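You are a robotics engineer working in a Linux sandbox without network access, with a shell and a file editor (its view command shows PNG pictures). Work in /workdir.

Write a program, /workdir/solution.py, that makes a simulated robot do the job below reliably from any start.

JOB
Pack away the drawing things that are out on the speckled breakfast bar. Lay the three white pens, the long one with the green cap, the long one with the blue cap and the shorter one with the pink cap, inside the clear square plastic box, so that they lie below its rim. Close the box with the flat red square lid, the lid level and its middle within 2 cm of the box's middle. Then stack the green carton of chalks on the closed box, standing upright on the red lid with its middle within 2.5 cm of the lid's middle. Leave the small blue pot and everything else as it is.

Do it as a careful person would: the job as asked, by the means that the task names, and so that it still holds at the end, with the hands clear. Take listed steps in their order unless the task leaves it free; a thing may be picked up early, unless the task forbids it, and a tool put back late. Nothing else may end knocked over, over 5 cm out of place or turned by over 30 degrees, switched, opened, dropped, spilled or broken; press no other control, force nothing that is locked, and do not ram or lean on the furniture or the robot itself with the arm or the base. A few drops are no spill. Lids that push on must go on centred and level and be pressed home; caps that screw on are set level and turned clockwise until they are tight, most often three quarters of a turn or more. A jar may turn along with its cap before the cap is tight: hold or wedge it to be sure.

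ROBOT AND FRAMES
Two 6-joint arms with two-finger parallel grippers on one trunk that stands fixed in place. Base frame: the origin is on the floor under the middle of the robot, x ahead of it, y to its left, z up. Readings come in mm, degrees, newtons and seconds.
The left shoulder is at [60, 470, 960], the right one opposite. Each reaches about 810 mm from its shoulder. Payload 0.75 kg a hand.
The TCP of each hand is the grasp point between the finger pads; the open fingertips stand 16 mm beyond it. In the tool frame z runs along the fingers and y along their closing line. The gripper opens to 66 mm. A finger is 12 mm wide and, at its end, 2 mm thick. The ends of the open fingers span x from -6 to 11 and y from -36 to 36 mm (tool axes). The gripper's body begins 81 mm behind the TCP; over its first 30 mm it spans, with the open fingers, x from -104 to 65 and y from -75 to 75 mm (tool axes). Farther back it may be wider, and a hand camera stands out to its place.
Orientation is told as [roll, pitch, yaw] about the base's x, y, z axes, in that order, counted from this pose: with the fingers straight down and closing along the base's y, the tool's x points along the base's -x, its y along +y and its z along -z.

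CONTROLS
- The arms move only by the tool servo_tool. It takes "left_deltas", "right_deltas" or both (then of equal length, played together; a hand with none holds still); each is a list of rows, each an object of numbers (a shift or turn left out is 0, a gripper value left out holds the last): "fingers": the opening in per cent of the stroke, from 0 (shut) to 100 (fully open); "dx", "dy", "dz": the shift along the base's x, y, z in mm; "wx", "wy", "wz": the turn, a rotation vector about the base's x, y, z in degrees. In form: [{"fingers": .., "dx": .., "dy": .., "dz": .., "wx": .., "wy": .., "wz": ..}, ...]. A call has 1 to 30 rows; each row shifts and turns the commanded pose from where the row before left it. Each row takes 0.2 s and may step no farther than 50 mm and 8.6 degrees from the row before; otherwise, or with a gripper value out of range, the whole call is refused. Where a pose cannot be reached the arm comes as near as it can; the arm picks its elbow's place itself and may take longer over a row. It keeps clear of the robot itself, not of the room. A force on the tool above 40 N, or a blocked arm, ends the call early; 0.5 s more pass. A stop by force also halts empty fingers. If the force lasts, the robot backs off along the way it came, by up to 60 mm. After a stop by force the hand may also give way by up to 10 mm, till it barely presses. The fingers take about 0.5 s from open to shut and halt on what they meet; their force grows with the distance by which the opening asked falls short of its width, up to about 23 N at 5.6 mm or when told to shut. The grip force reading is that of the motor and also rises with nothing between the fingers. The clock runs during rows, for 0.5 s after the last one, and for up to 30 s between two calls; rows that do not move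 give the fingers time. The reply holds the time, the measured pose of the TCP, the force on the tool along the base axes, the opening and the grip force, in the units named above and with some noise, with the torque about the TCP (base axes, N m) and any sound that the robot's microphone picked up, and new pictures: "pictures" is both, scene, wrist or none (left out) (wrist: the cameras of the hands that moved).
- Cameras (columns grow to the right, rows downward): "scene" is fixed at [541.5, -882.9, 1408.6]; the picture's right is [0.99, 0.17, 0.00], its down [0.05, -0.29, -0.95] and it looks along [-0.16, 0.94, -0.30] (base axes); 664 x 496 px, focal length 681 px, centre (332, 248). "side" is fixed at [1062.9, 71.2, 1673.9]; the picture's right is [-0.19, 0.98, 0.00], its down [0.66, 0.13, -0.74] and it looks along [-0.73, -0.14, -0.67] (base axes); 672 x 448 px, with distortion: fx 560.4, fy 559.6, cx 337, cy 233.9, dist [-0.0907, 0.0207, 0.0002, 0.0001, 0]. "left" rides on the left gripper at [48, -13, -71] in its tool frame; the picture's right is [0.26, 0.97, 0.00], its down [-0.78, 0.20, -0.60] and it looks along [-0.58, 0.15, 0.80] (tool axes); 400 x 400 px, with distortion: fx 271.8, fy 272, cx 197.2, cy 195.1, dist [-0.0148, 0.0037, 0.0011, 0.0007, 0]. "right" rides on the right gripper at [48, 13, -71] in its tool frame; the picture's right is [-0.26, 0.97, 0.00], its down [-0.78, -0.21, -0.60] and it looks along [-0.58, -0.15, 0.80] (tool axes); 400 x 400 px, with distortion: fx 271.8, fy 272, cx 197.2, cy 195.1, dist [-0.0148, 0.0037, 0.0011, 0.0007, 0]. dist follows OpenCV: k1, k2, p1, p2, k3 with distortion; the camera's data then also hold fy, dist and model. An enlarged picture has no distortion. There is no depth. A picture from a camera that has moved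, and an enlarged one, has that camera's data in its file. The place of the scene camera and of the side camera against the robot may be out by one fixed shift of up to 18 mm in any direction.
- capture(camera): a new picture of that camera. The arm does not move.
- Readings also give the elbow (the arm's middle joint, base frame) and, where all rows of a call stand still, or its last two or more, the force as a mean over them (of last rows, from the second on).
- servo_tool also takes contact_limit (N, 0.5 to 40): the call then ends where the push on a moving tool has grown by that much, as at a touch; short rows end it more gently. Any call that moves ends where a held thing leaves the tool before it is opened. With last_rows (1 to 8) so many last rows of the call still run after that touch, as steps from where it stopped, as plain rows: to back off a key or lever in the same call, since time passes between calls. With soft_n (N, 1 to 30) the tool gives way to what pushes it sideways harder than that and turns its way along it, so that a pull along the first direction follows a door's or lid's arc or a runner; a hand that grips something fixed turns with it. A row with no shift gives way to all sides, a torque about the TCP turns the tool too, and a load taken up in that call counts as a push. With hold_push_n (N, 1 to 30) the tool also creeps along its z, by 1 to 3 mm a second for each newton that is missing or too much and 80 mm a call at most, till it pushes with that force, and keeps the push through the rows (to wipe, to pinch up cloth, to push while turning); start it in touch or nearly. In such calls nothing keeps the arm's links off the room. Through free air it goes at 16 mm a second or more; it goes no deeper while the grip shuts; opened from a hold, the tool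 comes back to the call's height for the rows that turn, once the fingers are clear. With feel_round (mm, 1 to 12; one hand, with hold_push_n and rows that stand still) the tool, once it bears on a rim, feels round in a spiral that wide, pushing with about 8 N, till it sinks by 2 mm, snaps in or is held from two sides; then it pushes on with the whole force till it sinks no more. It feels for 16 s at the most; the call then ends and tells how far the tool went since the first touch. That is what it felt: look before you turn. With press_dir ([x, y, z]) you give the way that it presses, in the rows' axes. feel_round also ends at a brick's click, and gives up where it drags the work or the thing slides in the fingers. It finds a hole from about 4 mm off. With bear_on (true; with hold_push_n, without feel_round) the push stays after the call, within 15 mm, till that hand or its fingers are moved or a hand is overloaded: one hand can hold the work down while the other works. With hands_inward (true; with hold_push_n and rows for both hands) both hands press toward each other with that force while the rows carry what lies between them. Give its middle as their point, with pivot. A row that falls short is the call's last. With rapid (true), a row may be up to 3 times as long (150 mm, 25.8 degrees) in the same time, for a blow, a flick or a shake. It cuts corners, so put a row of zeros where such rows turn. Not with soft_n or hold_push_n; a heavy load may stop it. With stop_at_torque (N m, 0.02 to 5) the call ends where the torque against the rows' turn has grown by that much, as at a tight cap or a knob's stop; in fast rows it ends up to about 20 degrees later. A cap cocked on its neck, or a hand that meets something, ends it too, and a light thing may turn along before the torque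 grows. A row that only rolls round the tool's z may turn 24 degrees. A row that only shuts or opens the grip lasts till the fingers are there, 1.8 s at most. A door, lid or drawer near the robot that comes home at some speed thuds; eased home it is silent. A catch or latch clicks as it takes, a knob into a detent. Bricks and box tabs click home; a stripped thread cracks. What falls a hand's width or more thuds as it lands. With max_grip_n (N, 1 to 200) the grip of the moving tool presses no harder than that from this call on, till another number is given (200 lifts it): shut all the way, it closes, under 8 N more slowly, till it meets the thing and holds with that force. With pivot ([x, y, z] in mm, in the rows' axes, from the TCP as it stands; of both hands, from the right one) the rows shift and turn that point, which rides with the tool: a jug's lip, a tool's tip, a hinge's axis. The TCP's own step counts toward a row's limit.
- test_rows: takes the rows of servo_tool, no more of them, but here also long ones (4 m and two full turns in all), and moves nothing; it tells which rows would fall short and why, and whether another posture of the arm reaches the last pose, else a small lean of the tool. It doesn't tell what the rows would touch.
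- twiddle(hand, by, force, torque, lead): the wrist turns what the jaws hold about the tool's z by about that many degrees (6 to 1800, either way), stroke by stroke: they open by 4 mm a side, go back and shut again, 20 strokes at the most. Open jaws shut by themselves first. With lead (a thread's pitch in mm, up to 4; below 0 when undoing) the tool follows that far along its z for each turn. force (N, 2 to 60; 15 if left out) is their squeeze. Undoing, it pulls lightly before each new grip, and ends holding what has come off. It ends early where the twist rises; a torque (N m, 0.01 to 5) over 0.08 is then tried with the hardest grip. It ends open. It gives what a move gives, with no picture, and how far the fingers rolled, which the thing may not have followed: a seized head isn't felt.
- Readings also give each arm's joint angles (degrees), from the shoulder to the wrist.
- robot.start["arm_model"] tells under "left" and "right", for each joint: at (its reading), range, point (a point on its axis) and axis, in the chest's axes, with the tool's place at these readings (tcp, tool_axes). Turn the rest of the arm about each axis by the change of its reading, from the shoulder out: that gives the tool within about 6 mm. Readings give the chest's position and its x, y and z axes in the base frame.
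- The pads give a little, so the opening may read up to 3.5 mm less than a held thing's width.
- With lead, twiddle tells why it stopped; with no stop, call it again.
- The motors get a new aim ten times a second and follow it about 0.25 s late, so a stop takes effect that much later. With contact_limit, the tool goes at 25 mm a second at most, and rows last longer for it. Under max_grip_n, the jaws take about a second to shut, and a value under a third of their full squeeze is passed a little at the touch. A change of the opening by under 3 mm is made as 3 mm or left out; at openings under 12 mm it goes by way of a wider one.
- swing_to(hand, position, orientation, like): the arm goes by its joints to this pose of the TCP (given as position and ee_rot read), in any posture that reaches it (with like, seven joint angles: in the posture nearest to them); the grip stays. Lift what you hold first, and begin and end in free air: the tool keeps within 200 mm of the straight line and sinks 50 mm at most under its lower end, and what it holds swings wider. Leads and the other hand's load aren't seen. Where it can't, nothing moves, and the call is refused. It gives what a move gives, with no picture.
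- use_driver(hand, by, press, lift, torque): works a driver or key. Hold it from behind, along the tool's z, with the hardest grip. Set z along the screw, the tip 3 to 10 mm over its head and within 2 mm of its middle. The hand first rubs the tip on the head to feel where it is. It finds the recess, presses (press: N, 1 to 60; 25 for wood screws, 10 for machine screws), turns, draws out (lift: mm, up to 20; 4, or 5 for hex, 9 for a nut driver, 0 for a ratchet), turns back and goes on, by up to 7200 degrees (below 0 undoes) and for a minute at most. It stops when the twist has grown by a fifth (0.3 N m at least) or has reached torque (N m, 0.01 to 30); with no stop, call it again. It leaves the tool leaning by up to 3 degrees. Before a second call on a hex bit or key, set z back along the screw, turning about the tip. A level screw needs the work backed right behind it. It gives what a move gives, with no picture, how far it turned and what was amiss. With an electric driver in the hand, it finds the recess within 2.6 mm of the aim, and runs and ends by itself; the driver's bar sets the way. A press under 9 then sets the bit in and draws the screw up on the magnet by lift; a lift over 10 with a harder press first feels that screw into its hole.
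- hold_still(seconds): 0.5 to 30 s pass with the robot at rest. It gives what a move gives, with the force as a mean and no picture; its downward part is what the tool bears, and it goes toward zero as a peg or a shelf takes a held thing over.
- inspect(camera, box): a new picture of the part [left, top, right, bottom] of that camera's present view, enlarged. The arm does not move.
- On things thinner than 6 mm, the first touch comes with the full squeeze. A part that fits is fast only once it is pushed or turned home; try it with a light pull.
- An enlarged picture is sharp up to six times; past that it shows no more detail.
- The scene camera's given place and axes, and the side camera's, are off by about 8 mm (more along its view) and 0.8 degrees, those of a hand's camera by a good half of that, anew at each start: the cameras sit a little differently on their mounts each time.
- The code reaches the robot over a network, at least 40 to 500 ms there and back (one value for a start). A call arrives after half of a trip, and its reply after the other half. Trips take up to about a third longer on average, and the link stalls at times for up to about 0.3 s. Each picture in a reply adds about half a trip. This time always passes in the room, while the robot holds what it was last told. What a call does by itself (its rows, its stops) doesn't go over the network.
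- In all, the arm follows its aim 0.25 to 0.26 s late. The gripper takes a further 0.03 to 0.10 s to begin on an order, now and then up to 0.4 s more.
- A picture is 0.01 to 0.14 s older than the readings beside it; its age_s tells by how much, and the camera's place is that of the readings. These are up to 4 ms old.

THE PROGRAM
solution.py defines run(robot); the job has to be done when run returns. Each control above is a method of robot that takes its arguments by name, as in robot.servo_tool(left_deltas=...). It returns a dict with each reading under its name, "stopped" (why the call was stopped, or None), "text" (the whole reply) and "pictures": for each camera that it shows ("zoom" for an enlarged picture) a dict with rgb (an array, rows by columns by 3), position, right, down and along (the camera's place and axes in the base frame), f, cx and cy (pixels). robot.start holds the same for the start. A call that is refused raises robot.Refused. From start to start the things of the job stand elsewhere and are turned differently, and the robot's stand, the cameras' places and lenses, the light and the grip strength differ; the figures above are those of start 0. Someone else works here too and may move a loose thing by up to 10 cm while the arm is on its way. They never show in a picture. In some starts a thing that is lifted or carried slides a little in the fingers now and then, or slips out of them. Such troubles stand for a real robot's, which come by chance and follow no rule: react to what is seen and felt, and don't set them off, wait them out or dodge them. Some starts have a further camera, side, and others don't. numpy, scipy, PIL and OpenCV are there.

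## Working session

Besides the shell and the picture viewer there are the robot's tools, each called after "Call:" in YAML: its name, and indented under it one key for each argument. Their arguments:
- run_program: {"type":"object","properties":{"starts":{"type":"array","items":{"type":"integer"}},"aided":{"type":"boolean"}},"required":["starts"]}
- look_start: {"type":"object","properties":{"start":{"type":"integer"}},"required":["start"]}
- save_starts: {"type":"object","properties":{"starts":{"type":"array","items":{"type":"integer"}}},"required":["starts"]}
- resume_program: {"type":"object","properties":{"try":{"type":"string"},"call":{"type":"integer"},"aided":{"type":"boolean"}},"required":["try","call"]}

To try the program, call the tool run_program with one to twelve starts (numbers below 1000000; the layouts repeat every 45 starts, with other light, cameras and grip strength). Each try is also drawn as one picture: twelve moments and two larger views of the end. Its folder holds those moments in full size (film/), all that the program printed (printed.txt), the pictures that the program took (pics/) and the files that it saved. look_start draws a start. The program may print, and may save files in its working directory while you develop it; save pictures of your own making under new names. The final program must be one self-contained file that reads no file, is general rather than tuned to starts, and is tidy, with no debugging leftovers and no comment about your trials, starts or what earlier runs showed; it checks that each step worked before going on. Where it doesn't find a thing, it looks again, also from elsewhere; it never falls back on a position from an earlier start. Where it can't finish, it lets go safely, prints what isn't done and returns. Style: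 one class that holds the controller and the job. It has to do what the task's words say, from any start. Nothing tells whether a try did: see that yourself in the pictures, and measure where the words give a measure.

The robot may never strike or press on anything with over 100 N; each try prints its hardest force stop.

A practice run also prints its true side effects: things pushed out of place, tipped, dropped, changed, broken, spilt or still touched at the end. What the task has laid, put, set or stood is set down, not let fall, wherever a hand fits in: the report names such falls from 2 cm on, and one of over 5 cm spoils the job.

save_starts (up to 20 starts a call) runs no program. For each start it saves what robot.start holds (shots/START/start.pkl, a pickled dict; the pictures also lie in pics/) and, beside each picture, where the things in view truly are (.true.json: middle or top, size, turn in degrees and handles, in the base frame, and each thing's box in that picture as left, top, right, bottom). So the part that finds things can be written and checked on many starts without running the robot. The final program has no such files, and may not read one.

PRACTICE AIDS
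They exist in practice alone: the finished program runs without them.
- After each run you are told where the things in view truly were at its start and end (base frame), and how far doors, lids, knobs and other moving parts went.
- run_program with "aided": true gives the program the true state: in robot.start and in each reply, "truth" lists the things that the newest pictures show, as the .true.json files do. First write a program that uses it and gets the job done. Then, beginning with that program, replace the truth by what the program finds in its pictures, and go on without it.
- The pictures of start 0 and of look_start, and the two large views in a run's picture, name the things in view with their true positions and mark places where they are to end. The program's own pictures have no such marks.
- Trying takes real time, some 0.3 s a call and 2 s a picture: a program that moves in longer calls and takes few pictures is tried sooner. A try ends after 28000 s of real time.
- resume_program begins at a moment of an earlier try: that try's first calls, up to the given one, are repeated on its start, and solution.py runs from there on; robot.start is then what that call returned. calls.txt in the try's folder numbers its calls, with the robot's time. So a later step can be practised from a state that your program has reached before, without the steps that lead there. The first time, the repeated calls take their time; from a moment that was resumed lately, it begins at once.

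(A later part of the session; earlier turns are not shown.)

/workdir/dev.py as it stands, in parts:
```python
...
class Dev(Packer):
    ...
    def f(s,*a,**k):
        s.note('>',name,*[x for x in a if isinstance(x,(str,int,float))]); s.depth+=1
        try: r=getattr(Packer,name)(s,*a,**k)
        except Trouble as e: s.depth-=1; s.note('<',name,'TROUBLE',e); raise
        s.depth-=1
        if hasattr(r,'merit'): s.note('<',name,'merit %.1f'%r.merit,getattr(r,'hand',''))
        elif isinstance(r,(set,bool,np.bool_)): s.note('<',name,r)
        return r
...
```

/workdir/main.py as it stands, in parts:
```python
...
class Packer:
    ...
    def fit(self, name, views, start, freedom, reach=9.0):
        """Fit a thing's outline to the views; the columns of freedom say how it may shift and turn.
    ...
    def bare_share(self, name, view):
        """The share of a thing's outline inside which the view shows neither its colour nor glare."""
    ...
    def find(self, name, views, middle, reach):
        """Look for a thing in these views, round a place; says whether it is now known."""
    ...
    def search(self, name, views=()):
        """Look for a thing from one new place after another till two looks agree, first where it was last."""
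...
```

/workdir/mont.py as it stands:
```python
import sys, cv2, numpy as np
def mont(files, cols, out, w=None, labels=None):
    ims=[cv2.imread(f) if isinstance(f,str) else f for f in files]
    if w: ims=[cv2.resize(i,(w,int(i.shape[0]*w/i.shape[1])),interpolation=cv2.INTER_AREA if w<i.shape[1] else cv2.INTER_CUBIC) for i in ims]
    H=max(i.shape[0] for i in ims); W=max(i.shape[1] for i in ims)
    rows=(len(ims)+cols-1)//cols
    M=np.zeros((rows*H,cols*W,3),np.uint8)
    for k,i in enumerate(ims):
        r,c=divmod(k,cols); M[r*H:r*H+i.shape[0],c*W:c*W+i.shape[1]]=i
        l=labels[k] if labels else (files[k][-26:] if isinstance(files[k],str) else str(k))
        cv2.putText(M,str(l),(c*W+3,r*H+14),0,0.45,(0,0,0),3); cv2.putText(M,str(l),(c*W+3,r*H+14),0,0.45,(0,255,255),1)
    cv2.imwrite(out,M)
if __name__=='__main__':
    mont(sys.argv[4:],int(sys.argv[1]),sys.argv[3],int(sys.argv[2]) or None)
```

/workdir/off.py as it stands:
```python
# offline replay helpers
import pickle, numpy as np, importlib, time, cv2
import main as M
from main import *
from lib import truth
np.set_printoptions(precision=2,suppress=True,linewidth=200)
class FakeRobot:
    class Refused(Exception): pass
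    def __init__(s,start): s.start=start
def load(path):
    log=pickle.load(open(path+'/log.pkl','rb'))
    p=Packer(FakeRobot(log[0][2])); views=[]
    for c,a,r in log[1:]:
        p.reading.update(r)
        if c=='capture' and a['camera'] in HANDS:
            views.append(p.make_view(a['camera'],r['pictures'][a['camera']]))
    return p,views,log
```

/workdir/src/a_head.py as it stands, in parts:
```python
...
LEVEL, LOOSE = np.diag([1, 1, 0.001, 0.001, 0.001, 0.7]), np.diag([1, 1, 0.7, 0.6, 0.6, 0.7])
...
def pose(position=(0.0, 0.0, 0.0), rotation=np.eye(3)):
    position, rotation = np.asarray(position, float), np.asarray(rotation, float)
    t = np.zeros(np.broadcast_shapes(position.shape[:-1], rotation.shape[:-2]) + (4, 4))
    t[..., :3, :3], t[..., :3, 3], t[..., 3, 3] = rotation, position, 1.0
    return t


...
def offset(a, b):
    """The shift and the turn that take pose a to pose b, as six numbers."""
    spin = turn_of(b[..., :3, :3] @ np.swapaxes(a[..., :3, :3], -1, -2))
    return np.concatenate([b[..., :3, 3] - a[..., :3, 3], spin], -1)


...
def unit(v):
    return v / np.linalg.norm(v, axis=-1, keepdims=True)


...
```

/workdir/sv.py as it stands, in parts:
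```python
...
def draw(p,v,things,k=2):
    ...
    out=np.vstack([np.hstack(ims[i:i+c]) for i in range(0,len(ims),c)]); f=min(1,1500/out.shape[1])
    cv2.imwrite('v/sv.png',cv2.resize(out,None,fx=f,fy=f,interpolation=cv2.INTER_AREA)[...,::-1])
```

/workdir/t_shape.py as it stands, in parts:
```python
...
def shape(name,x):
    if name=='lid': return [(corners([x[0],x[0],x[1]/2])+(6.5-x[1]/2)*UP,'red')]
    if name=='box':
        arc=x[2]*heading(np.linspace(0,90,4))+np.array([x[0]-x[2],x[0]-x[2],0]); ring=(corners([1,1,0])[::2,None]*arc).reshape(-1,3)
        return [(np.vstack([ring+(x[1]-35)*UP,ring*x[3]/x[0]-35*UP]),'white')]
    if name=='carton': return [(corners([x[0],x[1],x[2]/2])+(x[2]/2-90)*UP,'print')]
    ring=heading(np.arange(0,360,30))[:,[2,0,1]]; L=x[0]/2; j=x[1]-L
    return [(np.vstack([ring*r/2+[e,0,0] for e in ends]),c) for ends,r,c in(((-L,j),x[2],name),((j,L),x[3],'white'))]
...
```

Call:
run_program:
  starts: [1,9,12,23,29,20]
  aided: true

```text
start 1: the program ran to its end; ended at 594 s after 234 calls; force stops 0; side effects: none; picture: runs/011_start1/film.png
truly, at the start (base frame, mm): green felt pen middle [312.0, 20.0, 916.0], turned 90.0 degrees; food box middle [386.0, 158.0, 945.0], turned -11.0 degrees; blue felt pen middle [312.0, 270.0, 916.0], turned 90.0 degrees; pink marker pen middle [500.0, 102.0, 917.0], turned 0.0 degrees; food box lid middle [400.0, -100.0, 966.0], turned 0.0 degrees; chalks box middle [582.0, 112.0, 1000.0], turned 0.0 degrees; dumpling press lever middle [380.0, -589.0, 1023.0], turned to 105.0 degrees (shut 0.0, open 105.0); lettuce heart middle [514.0, -524.0, 942.0], turned 0.0 degrees; lettuce heart middle [521.0, -466.0, 940.0], turned 3.0 degrees; dumpling press middle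 [380.0, -692.0, 935.0], turned 0.0 degrees; salad board middle [515.0, -490.0, 915.0], turned 0.0 degrees; filled dumpling wrapper middle [550.0, -655.0, 931.0], turned 0.0 degrees; blue-sprig dumpling plate middle [550.0, -690.0, 919.0], turned 86.0 degrees; snack pot middle [400.0, -100.0, 935.0], turned 0.0 degrees; filled dumpling wrapper middle [550.0, -725.0, 931.0], turned 0.0 degrees
truly, at the end (base frame, mm): green felt pen middle [345.0, 164.0, 920.0], turned 123.0 degrees; food box middle [345.0, 165.0, 945.0], turned -11.0 degrees; blue felt pen middle [347.0, 160.0, 933.0], turned -147.0 degrees; pink marker pen middle [500.0, 102.0, 917.0], turned 0.0 degrees; food box lid middle [400.0, -100.0, 966.0], turned 0.0 degrees; chalks box middle [582.0, 112.0, 1000.0], turned 0.0 degrees; dumpling press lever middle [380.0, -589.0, 1023.0], turned to 105.0 degrees (shut 0.0, open 105.0); lettuce heart middle [521.0, -466.0, 940.0], turned 3.0 degrees; lettuce heart middle [514.0, -524.0, 942.0], turned 0.0 degrees; salad board middle [515.0, -490.0, 915.0], turned 0.0 degrees; dumpling press middle [380.0, -692.0, 935.0], turned 0.0 degrees; snack pot middle [400.0, -100.0, 935.0], turned 0.0 degrees
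truly, parts that move: dumpling press lever turns from 0 (shut) to 105 (open) degrees: 105 at the start, 105 to 105 on the way, 105 at the end; near bar stool seat turns from -180 (shut) to 180 (open) degrees: -0 at the start, -0 to -0 on the way, -0 at the end
Trouble: not seen where expected: box.
Trouble: not seen where expected: lid.
Trouble: not seen where expected: carton.
Trouble: not seen where expected: box.
Trouble: not seen where expected: box.
Trouble: not seen where expected: box.
Trouble: not seen where expected: box.
Trouble: not seen where expected: box.
Trouble: not seen where expected: box.
Trouble: not seen where expected: box.
Trouble: not seen where expected: box.
Trouble: not seen where expected: box.
Trouble: not seen where expected: box.
Trouble: not seen where expected: box.
Trouble: not seen where expected: box.
Trouble: not seen where expected: box.
Not done: the pink pen is not in the box; the box is not closed; the carton does not stand on the lid.

start 9: the program ran to its end; ended at 433 s after 188 calls; force stops 0; side effects: none; picture: runs/011_start9/film.png
truly, at the start (base frame, mm): green felt pen middle [312.0, -180.0, 916.0], turned 90.0 degrees; food box middle [356.0, -54.0, 945.0], turned -36.0 degrees; blue felt pen middle [312.0, 70.0, 916.0], turned 90.0 degrees; pink marker pen middle [500.0, -98.0, 917.0], turned 0.0 degrees; food box lid middle [400.0, -300.0, 966.0], turned 0.0 degrees; chalks box middle [679.0, -126.0, 1000.0], turned 0.0 degrees; snack pot middle [400.0, -300.0, 935.0], turned 0.0 degrees
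truly, at the end (base frame, mm): green felt pen middle [355.0, -56.0, 920.0], turned 100.0 degrees; food box middle [356.0, -54.0, 945.0], turned -36.0 degrees; blue felt pen middle [357.0, -52.0, 933.0], turned 8.0 degrees; pink marker pen middle [333.0, -58.0, 933.0], turned 9.0 degrees; food box lid middle [357.0, -55.0, 981.0], turned 54.0 degrees; chalks box middle [355.0, -54.0, 1078.0], turned -19.0 degrees; snack pot middle [400.0, -300.0, 935.0], turned 0.0 degrees; dumpling press lever middle [380.0, -789.0, 1023.0], turned to 105.0 degrees (shut 0.0, open 105.0)
truly, parts that move: dumpling press lever turns from 0 (shut) to 105 (open) degrees: 105 at the start, 105 to 105 on the way, 105 at the end; near bar stool seat turns from -180 (shut) to 180 (open) degrees: -0 at the start, -0 to -0 on the way, -0 at the end
The pens are in the box, the lid is on and the carton stands on it.

start 12: the program ran to its end; ended at 530 s after 242 calls; force stops 0; side effects: none; picture: runs/011_start12/film.png
truly, at the start (base frame, mm): green felt pen middle [362.0, -230.0, 916.0], turned 90.0 degrees; food box middle [451.0, -113.0, 945.0], turned -90.0 degrees; blue felt pen middle [362.0, 20.0, 916.0], turned 90.0 degrees; pink marker pen middle [550.0, -148.0, 917.0], turned 0.0 degrees; food box lid middle [450.0, -350.0, 966.0], turned 0.0 degrees; chalks box middle [521.0, -239.0, 1000.0], turned 0.0 degrees; snack pot middle [450.0, -350.0, 935.0], turned 0.0 degrees
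truly, at the end (base frame, mm): green felt pen middle [409.0, -114.0, 920.0], turned 45.0 degrees; food box middle [412.0, -114.0, 945.0], turned -90.0 degrees; blue felt pen middle [416.0, -111.0, 933.0], turned 136.0 degrees; pink marker pen middle [426.0, -51.0, 927.0], turned 88.0 degrees; food box lid middle [414.0, -117.0, 981.0], turned 0.0 degrees; chalks box middle [411.0, -117.0, 1078.0], turned 39.0 degrees; snack pot middle [450.0, -350.0, 935.0], turned 0.0 degrees
truly, parts that move: near bar stool seat turns from -180 (shut) to 180 (open) degrees: -0 at the start, -0 to -0 on the way, -0 at the end
Trouble: not seen where expected: box.
Trouble: not seen where expected: box.
Trouble: not seen where expected: box.
The pens are in the box, the lid is on and the carton stands on it.

start 23: the program ran to its end; ended at 439 s after 207 calls; force stops 3, the hardest at 40 N; side effects: none; picture: runs/011_start23/film.png
truly, at the start (base frame, mm): green felt pen middle [312.0, 20.0, 916.0], turned 90.0 degrees; food box middle [332.0, 150.0, 945.0], turned -100.0 degrees; blue felt pen middle [312.0, 270.0, 916.0], turned 90.0 degrees; pink marker pen middle [500.0, 102.0, 917.0], turned 0.0 degrees; food box lid middle [400.0, -100.0, 966.0], turned 0.0 degrees; chalks box middle [584.0, 136.0, 1000.0], turned 0.0 degrees; dumpling press lever middle [380.0, -589.0, 1023.0], turned to 105.0 degrees (shut 0.0, open 105.0); lettuce heart middle [514.0, -524.0, 942.0], turned 0.0 degrees; lettuce heart middle [521.0, -466.0, 940.0], turned 3.0 degrees; salad board middle [515.0, -490.0, 915.0], turned 0.0 degrees; dumpling press middle [380.0, -692.0, 935.0], turned 0.0 degrees; filled dumpling wrapper middle [550.0, -655.0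, 931.0], turned 0.0 degrees; blue-sprig dumpling plate middle [550.0, -690.0, 919.0], turned 86.0 degrees; snack pot middle [400.0, -100.0, 935.0], turned 0.0 degrees; filled dumpling wrapper middle [550.0, -725.0, 931.0], turned 0.0 degrees
truly, at the end (base frame, mm): green felt pen middle [333.0, 149.0, 920.0], turned 125.0 degrees; food box middle [332.0, 150.0, 945.0], turned -100.0 degrees; blue felt pen middle [334.0, 144.0, 933.0], turned 39.0 degrees; pink marker pen middle [357.0, 111.0, 939.0], turned -58.0 degrees; food box lid middle [334.0, 150.0, 981.0], turned -10.0 degrees; chalks box middle [334.0, 148.0, 1078.0], turned 20.0 degrees; dumpling press lever middle [380.0, -589.0, 1023.0], turned to 105.0 degrees (shut 0.0, open 105.0); lettuce heart middle [521.0, -466.0, 940.0], turned 3.0 degrees; lettuce heart middle [514.0, -524.0, 942.0], turned 0.0 degrees; salad board middle [515.0, -490.0, 915.0], turned 0.0 degrees; dumpling press middle [380.0, -692.0, 935.0], turned 0.0 degrees; snack pot middle [400.0, -100.0, 935.0], turned 0.0 degrees
truly, parts that move: dumpling press lever turns from 0 (shut) to 105 (open) degrees: 105 at the start, 105 to 105 on the way, 105 at the end; near bar stool seat turns from -180 (shut) to 180 (open) degrees: -0 at the start, -0 to -0 on the way, -0 at the end
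Trouble: the left hand did not get to its place.
Trouble: the left arm was stopped on its way.
Trouble: the left arm was stopped on its way.
Trouble: the left arm was stopped on its way.
The pens are in the box, the lid is on and the carton stands on it.

start 29: the program ran to its end; ended at 538 s after 219 calls; force stops 0; side effects: none; picture: runs/011_start29/film.png
truly, at the start (base frame, mm): green felt pen middle [312.0, -180.0, 916.0], turned 90.0 degrees; food box middle [350.0, -62.0, 945.0], turned 157.0 degrees; blue felt pen middle [312.0, 70.0, 916.0], turned 90.0 degrees; pink marker pen middle [500.0, -98.0, 917.0], turned 0.0 degrees; food box lid middle [400.0, -300.0, 966.0], turned 0.0 degrees; chalks box middle [639.0, -77.0, 1000.0], turned 0.0 degrees; snack pot middle [400.0, -300.0, 935.0], turned 0.0 degrees; bunch of chrysanthemums middle [690.0, -431.0, 1142.0], turned 0.0 degrees
truly, at the end (base frame, mm): green felt pen middle [343.0, -48.0, 920.0], turned 115.0 degrees; food box middle [350.0, -62.0, 945.0], turned 157.0 degrees; blue felt pen middle [366.0, -61.0, 931.0], turned 30.0 degrees; pink marker pen middle [343.0, -113.0, 928.0], turned 86.0 degrees; food box lid middle [350.0, -62.0, 981.0], turned -23.0 degrees; chalks box middle [350.0, -58.0, 1078.0], turned -20.0 degrees; snack pot middle [400.0, -300.0, 935.0], turned 0.0 degrees
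truly, parts that move: near bar stool seat turns from -180 (shut) to 180 (open) degrees: -0 at the start, -0 to -0 on the way, -0 at the end; dumpling press lever turns from 0 (shut) to 105 (open) degrees: 105 at the start, 105 to 105 on the way, 105 at the end
Trouble: not seen where expected: box.
Trouble: not seen where expected: box.
Trouble: not seen where expected: box.
Trouble: not seen where expected: box.
The pens are in the box, the lid is on and the carton stands on it.

start 20: the program ran to its end; ended at 447 s after 205 calls; force stops 1, the hardest at 40 N; side effects: none; picture: runs/011_start20/film.png
truly, at the start (base frame, mm): green felt pen middle [362.0, 70.0, 916.0], turned 90.0 degrees; food box middle [426.0, 172.0, 945.0], turned 90.0 degrees; blue felt pen middle [362.0, 320.0, 916.0], turned 90.0 degrees; pink marker pen middle [550.0, 152.0, 917.0], turned 0.0 degrees; food box lid middle [450.0, -50.0, 966.0], turned 0.0 degrees; chalks box middle [686.0, 69.0, 1000.0], turned 0.0 degrees; dumpling press lever middle [430.0, -539.0, 1023.0], turned to 105.0 degrees (shut 0.0, open 105.0); dumpling press middle [430.0, -642.0, 935.0], turned 0.0 degrees; lettuce heart middle [564.0, -474.0, 942.0], turned 0.0 degrees; lettuce heart middle [571.0, -416.0, 940.0], turned 3.0 degrees; salad board middle [565.0, -440.0, 915.0], turned 0.0 degrees; snack pot middle [450.0, -50.0, 935.0], turned 0.0 degrees; filled dumpling wrapper middle [600.0, -605.0, 931.0], turned 0.0 degrees; blue-sprig dumpling plate middle [600.0, -640.0, 919.0], turned 86.0 degrees; filled dumpling wrapper middle [600.0, -675.0, 931.0], turned 0.0 degrees
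truly, at the end (base frame, mm): green felt pen middle [426.0, 171.0, 920.0], turned -55.0 degrees; food box middle [426.0, 172.0, 945.0], turned 90.0 degrees; blue felt pen middle [437.0, 158.0, 920.0], turned -38.0 degrees; pink marker pen middle [486.0, 165.0, 929.0], turned 7.0 degrees; food box lid middle [427.0, 171.0, 981.0], turned 0.0 degrees; chalks box middle [426.0, 166.0, 1078.0], turned 29.0 degrees; dumpling press lever middle [430.0, -539.0, 1023.0], turned to 105.0 degrees (shut 0.0, open 105.0); dumpling press middle [430.0, -642.0, 935.0], turned 0.0 degrees; lettuce heart middle [564.0, -474.0, 942.0], turned 0.0 degrees; lettuce heart middle [571.0, -416.0, 940.0], turned 3.0 degrees; salad board middle [565.0, -440.0, 915.0], turned 0.0 degrees
truly, parts that move: dumpling press lever turns from 0 (shut) to 105 (open) degrees: 105 at the start, 105 to 105 on the way, 105 at the end; near bar stool seat turns from -180 (shut) to 180 (open) degrees: -0 at the start, -0 to -0 on the way, -0 at the end
Trouble: not seen where expected: blue.
Trouble: not seen where expected: box.
Trouble: the left arm was stopped on its way.
The pens are in the box, the lid is on and the carton stands on it.
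```

```bash
cd /workdir; tail -n +24 runs/011_start1/dev.txt | grep -v -e settle -e '> review' -e '< review False' | cut -c1-170 | head -190 | tail -150
```

```text
[60 t170 w455]   know lid [ 394.2 -103.3  966.9] yaw -0.2 tilt 0.3 [ 0.   0.3  0.6 -0.2  0.2 -0.1]
[62 t174 w466]   snap left #24 True [ 0.5 -0.6  2.1  0.  -0.1 -0.1] q [ 85  20  66 -61  77 -83]
[62 t174 w467]   know lid [ 394.  -103.3  967. ] yaw -0.1 tilt 0.1 [-0.2  0.   0.1  0.1 -0.4  0.1]
[62 t174 w467]  > pack_pen green
[62 t174 w467]   > plan_pen green
[62 t174 w468]   < plan_pen merit 13.3 left
[62 t174 w468]   > take
[63 t181 w479]    > verify green left
[64 t181 w480]     snap left #25 True [-0.3 -0.8  0.6 -0.1  0.1 -0.1] q [  67   28   64  -10   84 -114]
[64 t181 w480]      know green [308.1  16.5 916.5] yaw -0.2 tilt 0.0 [-0.4 -0.2  0.  -0.   0.  -0. ]
[64 t181 w480]     < review True
[65 t183 w484]    gap left 27.0 -> 26.9 0.0
[67 t185 w489]    snap left #26 True [-0.4 -0.7  0.4 -0.2  0.1 -0.2] q [  67   29   67  -10   80 -114]
[67 t185 w489]     know green [308.2  16.7 916.5] yaw -0.3 tilt 0.0 [ 0.   0.1  0.  -0.   0.  -0.1]
[67 t185 w489]    < review True
[69 t187 w494]    snap left #27 True [-0.5 -0.7  0.5 -0.1  0.2 -0.2] q [  66   30   70  -10   77 -114]
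[69 t187 w494]     know green [308.3  16.6 916.5] yaw -0.2 tilt 0.0 [ 0.2 -0.   0.  -0.   0.   0.1]
[69 t187 w494]    < review True
[71 t191 w500]    gap left 0 -> 11.5 32.8
[73 t198 w517]   > verify box left
[74 t198 w519]    snap left #28 True [-0.3 -0.3  0.2 -0.1  0.1 -0.1] q [ 51  17  70 -10  91 -97]
[74 t198 w519]    < review True
[76 t201 w529]   snap left #29 False  q [ 51  17  77 -10  84 -96]
[79 t208 w544]   gap left 22 -> 22.4 0.1
[81 t213 w554]   gap left 66.0 -> 66.1 0.1
[82 t213 w555]   snap left #30 True [-0.2 -0.2  0.  -0.1  0.1 -0.1] q [ 51  17  70 -10  91 -97]
[82 t213 w555]   > cap_in_box green
[82 t213 w555]   < cap_in_box True
[82 t213 w555]   know green [382.  154.4 919.5] yaw 34.1 tilt 0.0 [ 0.   0.  -4.5 -0.1 -0.1 -0. ]
[82 t213 w555]  > pack_pen blue
[82 t213 w555]   > plan_pen blue
[82 t213 w557]   < plan_pen merit 13.3 left
[82 t213 w557]   > take
[83 t218 w569]    > verify blue left
[84 t218 w571]     snap left #31 True [-0.7 -0.4  0.1 -0.1  0.1 -0.3] q [  46  -12  118   -8   69 -133]
[84 t218 w571]      know blue [308.3 266.5 916.5] yaw -0.1 tilt 0.0 [ 0.4 -0.2  0.  -0.   0.  -0.2]
[84 t218 w571]     < review True
[85 t221 w574]    gap left 27.0 -> 26.9 0.2
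[87 t222 w579]    snap left #32 True [-0.5 -0.7  0.1 -0.1  0.2 -0.3] q [  46  -10  120   -9   64 -133]
[87 t222 w579]     know blue [308.5 266.6 916.5] yaw -0.1 tilt 0.0 [ 0.2  0.1  0.  -0.   0.  -0. ]
[87 t222 w579]    < review True
[89 t225 w585]    snap left #33 True [-0.6 -0.8  0.1 -0.1  0.2 -0.3] q [  46   -9  123   -9   60 -133]
[89 t225 w585]     know blue [308.9 266.6 916.5] yaw -0.2 tilt 0.0 [ 0.4  0.   0.  -0.   0.  -0. ]
[89 t225 w585]    < review True
[91 t229 w594]    gap left 0 -> 11.5 33.5
[93 t238 w622]   > verify box left
[94 t238 w624]    snap left #34 True [-0.6 -0.3 -0.2 -0.  -0.  -0.1] q [ 45  18  64  -2  92 -12]
[94 t238 w625]    < review TROUBLE not seen where expected: carton
[94 t238 w625]   < verify TROUBLE not seen where expected: carton
[94 t238 w625]  < pack_pen TROUBLE not seen where expected: carton
[94 t238 w625]  > search carton
[96 t247 w646]   snap right #35 True [-0.   0.6 -0.  -0.2  0.   0. ] q [ 51  -2  96 -53  21 -97]
[96 t247 w646]   know carton [ 575.4  106.7 1000. ] yaw 179.8 tilt 0.0 [ -0.8  -1.    0.    0.   -0.  179.9]
[98 t251 w659]   snap right #36 True [ 0.   0.6  0.  -0.1  0.   0.1] q [  58    9   69  -39   41 -137]
[98 t251 w660]   know carton [ 575.1  106.5 1000. ] yaw 179.6 tilt 0.0 [-0.3 -0.2 -0.   0.   0.  -0.2]
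[98 t251 w660]  > pack_pen blue
[101 t263 w693]   > verify box left
[102 t263 w695]    snap left #37 True [-0.5 -0.2 -0.6  0.1 -0.  -0.1] q [ 45  18  64  -2  92 -12]
[102 t263 w695]    < review True
[104 t266 w705]   snap left #38 True [-0.7 -0.1 -0.7 -0.1  0.  -0.1] q [ 45  18  73  -2  84 -12]
[107 t273 w724]   gap left 22 -> 22.4 0.1
[109 t278 w736]   gap left 66.0 -> 66.1 0.0
[110 t278 w737]   snap left #39 True [-0.3 -0.1 -0.4 -0.   0.  -0.1] q [ 45  18  64  -2  92 -12]
[110 t278 w737]   > cap_in_box blue
[110 t278 w737]   < cap_in_box True
[110 t278 w737]   know blue [380.5 154.  919.5] yaw 123.9 tilt 0.0 [  0.    0.  -19.5  10.8   7.3  -0. ]
[110 t278 w737]  > pack_pen pink
[110 t278 w737]   > plan_pen pink
[110 t278 w738]   < plan_pen merit -4.8 left
[110 t278 w738]   > make_room pink -4.845398829745202
[110 t278 w738]    know box [359.1 158.5 945. ] yaw 79.2 tilt 0.0 [-21.6   4.1   0.    0.    0.    0. ]
[110 t278 w738]    > plan_pen pink
[110 t278 w738]    < plan_pen merit 4.9 left
[110 t278 w738]    know box [380.7 154.4 945. ] yaw 79.2 tilt 0.0 [21.6 -4.1  0.   0.   0.   0. ]
[110 t278 w738]    know box [341.4 161.9 945. ] yaw 79.2 tilt 0.0 [-39.3   7.5   0.    0.    0.    0. ]
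[110 t278 w738]    > plan_pen pink
[110 t278 w739]    < plan_pen merit 5.9 left
[110 t278 w739]    know box [380.7 154.4 945. ] yaw 79.2 tilt 0.0 [39.3 -7.5  0.   0.   0.   0. ]
[110 t278 w739]    > push 40 16 box
[111 t282 w747]     gap left 56 -> 56.0 0.0
[113 t286 w755]     snap left #40 True [-0.8 -0.2 -0.  -0.1  0.1 -0.2] q [46 16 76  3 96 34]
[113 t286 w755]     < review True
[115 t288 w761]     snap left #41 True [-0.9 -0.4 -0.3  0.   0.1 -0.2] q [46 16 81  3 91 34]
[115 t288 w761]     < review True
[122 t303 w797]    know box [341.4 161.9 945. ] yaw 79.2 tilt 0.0 [-39.3   7.5   0.    0.    0.    0. ]
[122 t303 w797]    > search box
[124 t310 w812]     gap left 66.0 -> 66.1 0.1
[125 t310 w814]     snap left #42 True [ 0.5  0.1  1.  -0.1 -0.  -0. ] q [ 62 -23  90  -7  71 140]
[125 t310 w814]     know box [339.9 162.  945. ] yaw 79.1 tilt 0.0 [-1.5  0.1  0.   0.  -0.  -0.1]
[127 t314 w824]     snap left #43 True [-0.7 -0.9  1.  -0.1 -0.1 -0.2] q [ 50 -50 135  12  34 114]
[127 t314 w824]     know box [340.1 162.2 945. ] yaw 79.0 tilt 0.0 [ 0.2  0.1 -0.  -0.   0.  -0.1]
[127 t314 w824]   < make_room True
[127 t314 w824]   > plan_pen pink
[127 t314 w824]   < plan_pen merit 5.8 left
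[127 t314 w824]   > take
[128 t318 w830]    gap left 27.0 -> 26.9 0.1
[129 t321 w837]    > verify pink left
[130 t321 w838]     snap left #44 True [-0.7 -0.6 -0.9  0.1  0.1 -0.1] q [ 36  23  74   4  64 120]
[130 t321 w838]      know pink [494.6  97.5 917. ] yaw 89.4 tilt 0.0 [-0.1 -0.7  0.   0.  -0.   0.3]
[130 t321 w838]     < review TROUBLE not seen where expected: box
[130 t321 w838]    < verify TROUBLE not seen where expected: box
[130 t321 w838]   < take TROUBLE not seen where expected: box
[130 t321 w838]  < pack_pen TROUBLE not seen where expected: box
[130 t321 w838]  > search box
[132 t327 w850]   gap left 66.0 -> 66.1 0.1
[133 t327 w851]   snap left #45 True [-0.2  0.2 -0.2 -0.1  0.1 -0.1] q [ 39  -5  80  18  80 120]
[133 t327 w851]   know box [340.4 161.9 945. ] yaw 79.1 tilt 0.0 [ 0.3 -0.3 -0.   0.  -0.   0. ]
[135 t331 w861]   snap left #46 True [-0.5 -0.1 -1.5  0.   0.1 -0. ] q [  2 -17  95  54  91  88]
[135 t331 w861]   know box [340.4 161.8 945. ] yaw 79.1 tilt 0.0 [ 0.  -0.1  0.  -0.  -0.   0. ]
[135 t331 w861]  > pack_pen pink
[135 t331 w861]   > plan_pen pink
[135 t331 w862]   < plan_pen merit 6.1 left
[135 t331 w862]   > take
[136 t334 w868]    gap left 27.0 -> 26.9 0.1
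[137 t338 w874]    > verify pink left
[138 t338 w876]     snap left #47 True [-0.8 -0.4 -0.7  0.1  0.1 -0.2] q [ 36  23  73   3  64 121]
[138 t338 w876]      know pink [494.6  97.3 917. ] yaw 89.5 tilt 0.0 [-0.  -0.1  0.   0.  -0.   0.1]
[138 t338 w876]     < review TROUBLE not seen where expected: box
[138 t338 w876]    < verify TROUBLE not seen where expected: box
[138 t338 w876]   < take TROUBLE not seen where expected: box
[138 t338 w876]  < pack_pen TROUBLE not seen where expected: box
[138 t338 w876]  > search box
[140 t344 w887]   gap left 66.0 -> 66.1 0.1
[141 t344 w888]   snap left #48 True [ 0.3  0.1  0.8 -0.1  0.   0. ] q [ 57  11  41   1 106 128]
[141 t344 w888]   know box [340.1 161.1 945. ] yaw 79.2 tilt 0.0 [-0.3 -0.7 -0.   0.   0.   0.1]
[143 t352 w908]   snap left #49 True [ 0.6  0.2  0.5 -0.1 -0.  -0. ] q [ 63  -8  85 -21 104 -29]
[143 t352 w908]   know box [340.2 162.1 945. ] yaw 78.8 tilt 0.0 [ 0.1  1.  -0.  -0.   0.  -0.4]
[143 t352 w908]  > pack_pen pink
[143 t352 w908]   > plan_pen pink
[143 t352 w910]   < plan_pen merit 6.1 left
[143 t352 w910]   > take
[144 t356 w915]    gap left 27.0 -> 26.9 0.0
[146 t365 w936]    > verify pink left
[147 t365 w938]     snap left #50 True [-1.  -0.5 -1.   0.1  0.1 -0.1] q [ 36  23  74   4  64 121]
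[147 t365 w938]      know pink [494.6  97.3 917. ] yaw 89.5 tilt 0.0 [ 0. -0.  0.  0. -0. -0.]
[147 t365 w938]     < review TROUBLE not seen where expected: box
[147 t365 w938]    < verify TROUBLE not seen where expected: box
[147 t365 w938]   < take TROUBLE not seen where expected: box
[147 t365 w938]  < pack_pen TROUBLE not seen where expected: box
[147 t365 w938]  > search box
[149 t371 w950]   gap left 66.0 -> 66.1 0.0
[150 t371 w952]   snap left #51 True [-0.6 -0.4 -1.4  0.   0.1 -0. ] q [ 14  27  51  48 106 127]
[150 t371 w953]   know box [341.  162.1 945. ] yaw 79.3 tilt 0.0 [ 0.8 -0.   0.  -0.  -0.   0.5]
[152 t376 w961]   snap left #52 True [ 0.   0.5 -0.9 -0.1  0.1 -0. ] q [ 21   3  61  40 102 100]
[152 t376 w961]   know box [340.6 162.1 945. ] yaw 79.3 tilt 0.0 [-0.4  0.  -0.   0.  -0.  -0.1]
[152 t376 w961]  > pack_pen pink
[152 t376 w961]   > plan_pen pink
[152 t376 w962]   < plan_pen merit 6.1 left
[152 t376 w962]   > take
[153 t379 w967]    gap left 27.0 -> 26.9 0.0
```

```bash
cd /workdir; cat > al.py <<'E'
# list the alarms of runs: view number, and what the following search found
import sys,re
for r in sys.argv[1:]:
    L=open(r+'/dev.txt').read().split('\n'); last=None; print(r)
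    for i,l in enumerate(L):
        m=re.search(r'snap \w+ #(\d+)',l)
        if m: last=m.group(1)
        if 'TROUBLE' in l and 'TROUBLE' not in L[i-1]:
            k=next((x for x in L[i:] if ' know ' in x),'')
            print('  view',last,l.split(']')[0]+']',l.split('<')[1].strip()[:70],'|',k[k.find('know'):][:12],k[k.rfind('['):] if 'seen' in l else '')
        if '!!' in l: print('    ',l[:200])
E
python3 al.py runs/011_start*
```

```text
runs/011_start1
  view 17 [42 t130 w357] review TROUBLE not seen where expected: box | know box [37 [-1.2 -1.2  0.   0.  -0.   0.2]
  view 22 [56 t162 w436] review TROUBLE not seen where expected: lid | know lid [ 3 [ 0.   0.3  0.6 -0.2  0.2 -0.1]
  view 34 [94 t238 w625] review TROUBLE not seen where expected: carton | know carton  [ -0.8  -1.    0.    0.   -0.  179.9]
  view 44 [130 t321 w838] review TROUBLE not seen where expected: box | know box [34 [ 0.3 -0.3 -0.   0.  -0.   0. ]
  view 47 [138 t338 w876] review TROUBLE not seen where expected: box | know box [34 [-0.3 -0.7 -0.   0.   0.   0.1]
  view 50 [147 t365 w938] review TROUBLE not seen where expected: box | know box [34 [ 0.8 -0.   0.  -0.  -0.   0.5]
  view 53 [155 t383 w975] review TROUBLE not seen where expected: box | know box [34 [ 1.1 -0.   0.  -0.   0.  -0.6]
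  view 56 [166 t423 w1060] review TROUBLE not seen where expected: box | know box [34 [ 0.  -0.9  0.  -0.  -0.   0.2]
  view 59 [174 t440 w1097] review TROUBLE not seen where expected: box | know box [34 [ 0.5 -0.1  0.   0.  -0.  -0.2]
  view 62 [182 t458 w1133] review TROUBLE not seen where expected: box | know box [34 [-0.2 -0.9 -0.   0.   0.   0.3]
  view 65 [191 t484 w1192] review TROUBLE not seen where expected: box | know box [34 [ 0.9 -0.4  0.   0.  -0.   0.3]
  view 68 [199 t501 w1231] review TROUBLE not seen where expected: box | know box [34 [-0.4 -0.1  0.   0.   0.   0. ]
  view 71 [209 t534 w1299] review TROUBLE not seen where expected: box | know box [33 [-0.9  0.4  0.  -0.  -0.   0. ]
  view 74 [217 t552 w1340] review TROUBLE not seen where expected: box | know box [33 [ 0.1  0.5  0.   0.  -0.  -0.2]
  view 77 [225 t569 w1378] review TROUBLE not seen where expected: box | know box [34 [ 0.2 -0.4 -0.  -0.   0.   0. ]
  view 80 [233 t587 w1416] review TROUBLE not seen where expected: box |  
runs/011_start12
  view 48 [149 t320 w815] review TROUBLE not seen where expected: box | know box [ 4 [ 0.7 -1.2  0.   0.  -0.  -0.9]
  view 56 [175 t377 w962] review TROUBLE not seen where expected: box | know box [ 4 [ 4.4 -1.9 -0.  -0.  -0.  -0.3]
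  view 59 [183 t398 w1007] review TROUBLE not seen where expected: box | know box [ 4 [-2.   3.   0.  -0.   0.  -0.1]
runs/011_start20
  view 22 [60 t154 w416] review TROUBLE not seen where expected: blue | know blue [4 [44.8 54.1 -0.   0.   0.  -0.3]
  view 47 [133 t293 w743] review TROUBLE not seen where expected: box | know box [42 [-1.   1.2  0.  -0.   0.   0.3]
     [188 t404 w1001]    !! [] stopped in row 3 (left hand): the force on the tool passed its limit at 40 N (the readings are from after the stop); the commanded pose is now the measured one
  view 63 [188 t404 w1001] lower TROUBLE the left arm was stopped on its way | know box [42 
runs/011_start23
  view 29 [86 t199 w512] take TROUBLE the left hand did not get to its place | know pink [4 
     [92 t211 w536]    !! [] stopped in row 4 (left hand): the force on the tool passed its limit at 40 N (the readings are from after the stop); the commanded pose is now the measured one
  view 30 [92 t211 w536] take TROUBLE the left arm was stopped on its way | know pink [4 
     [99 t222 w562]    !! [] stopped in row 2 (left hand): the force on the tool passed its limit at 40 N (the readings are from after the stop); the commanded pose is now the measured one
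  view 31 [99 t222 w562] take TROUBLE the left arm was stopped on its way | know pink [4 
     [114 t242 w609]   !! [] stopped in row 3 (left hand): the force on the tool passed its limit at 40 N (the readings are from after the stop); the commanded pose is now the measured one
  view 34 [114 t242 w609] pack_pen TROUBLE the left arm was stopped on its way | know pink [3 
runs/011_start29
  view 47 [140 t331 w888] review TROUBLE not seen where expected: box | know box [35 [ 0.4  2.9  0.   0.  -0.   0.8]
  view 50 [149 t357 w950] review TROUBLE not seen where expected: box | know box [35 [ 3.2 -0.8  0.   0.  -0.   1.9]
  view 53 [159 t385 w1010] review TROUBLE not seen where expected: box | know box [35 [ 0.7 -2.7 -0.   0.  -0.   0.7]
  view 56 [168 t412 w1070] review TROUBLE not seen where expected: box | know box [35 [ 2.5  2.9  0.  -0.   0.  -0.4]
runs/011_start9
```

```bash
cd /workdir; cat > sv2.py <<'E'
# usage: sv2.py run:view[:name] ...  montage across runs, with fit stats
from sv import *
import functools
st=functools.lru_cache(1)(state)
ims=[]
for a in sys.argv[1:]:
    r,i,*n=a.split(':'); p,views,log=st('runs/'+r.replace('_','_start') if 'start' not in r else 'runs/'+r); _,v,th=views[int(i)]
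    im=draw(p,v,th); cv2.putText(im,a,(8,30),0,1,(0,255,255),2); ims.append(im)
    if n:
        p.things=dict(th); n=n[0]; f=p.fit(n,[v],th[n],3*LEVEL)
        print(a,'placed',v.placed,'dip %.2f'%unit(v.pose[:3,3]-th[n][:3,3])[2],offset(th[n],f.pose),'count',f.count,'met %.2f doubt %.2f'%(f.met,f.doubt),np.round(f.fillings,2),'bare %.2f'%p.bare_share(n,v))
c=min(len(ims),3 if len(ims)>4 else 2); ims+=[np.zeros_like(ims[0])]*(-len(ims)%c)
out=np.vstack([np.hstack(ims[i:i+c]) for i in range(0,len(ims),c)]); f=min(1,1500/out.shape[1])
cv2.imwrite('v/sv.png',cv2.resize(out,None,fx=f,fy=f,interpolation=cv2.INTER_AREA)[...,::-1])
E
python3 sv2.py 011_1:17:box 011_1:22:lid 011_1:34:carton 011_1:44:box 011_12:48:box 011_12:56:box 011_20:47:box 011_29:47:box 011_29:53:box
```

```text
011_1:17:box placed True dip 0.39 [-0.08 -0.09 -0.   -0.   -0.   -0.84] count 101 met 0.36 doubt 0.62 [0.] bare 0.42
011_1:22:lid placed True dip 0.37 [-0.78  2.01 -0.   -0.    0.    1.19] count 52 met 0.61 doubt 2.99 [] bare 0.33
011_1:34:carton placed True dip 0.51 [ 0.58 -0.28  0.   -0.   -0.    0.03] count 45 met 0.06 doubt 2.34 [] bare 0.83
011_1:44:box placed True dip 0.70 [ 1.47 -0.52 -0.   -0.    0.   -2.37] count 54 met 0.46 doubt 1.99 [] bare 0.36
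011_12:48:box placed True dip 0.85 [ 0.64 -0.46  0.   -0.    0.   -0.41] count 55 met 0.80 doubt 0.89 [] bare 0.26
011_12:56:box placed True dip 0.67 [ 4.15 -0.25 -0.    0.    0.    0.15] count 77 met 0.77 doubt 2.13 [] bare 0.38
011_20:47:box placed True dip 0.80 [ 0.04  0.25  0.   -0.   -0.   -0.31] count 64 met 0.90 doubt 0.69 [] bare 0.32
011_29:47:box placed True dip 0.64 [ 0.43 -0.05 -0.    0.    0.    0.55] count 87 met 0.83 doubt 0.51 [] bare 0.35
011_29:53:box placed True dip 0.68 [ 1.57  1.9  -0.    0.    0.    0.36] count 81 met 0.90 doubt 0.71 [] bare 0.29
```

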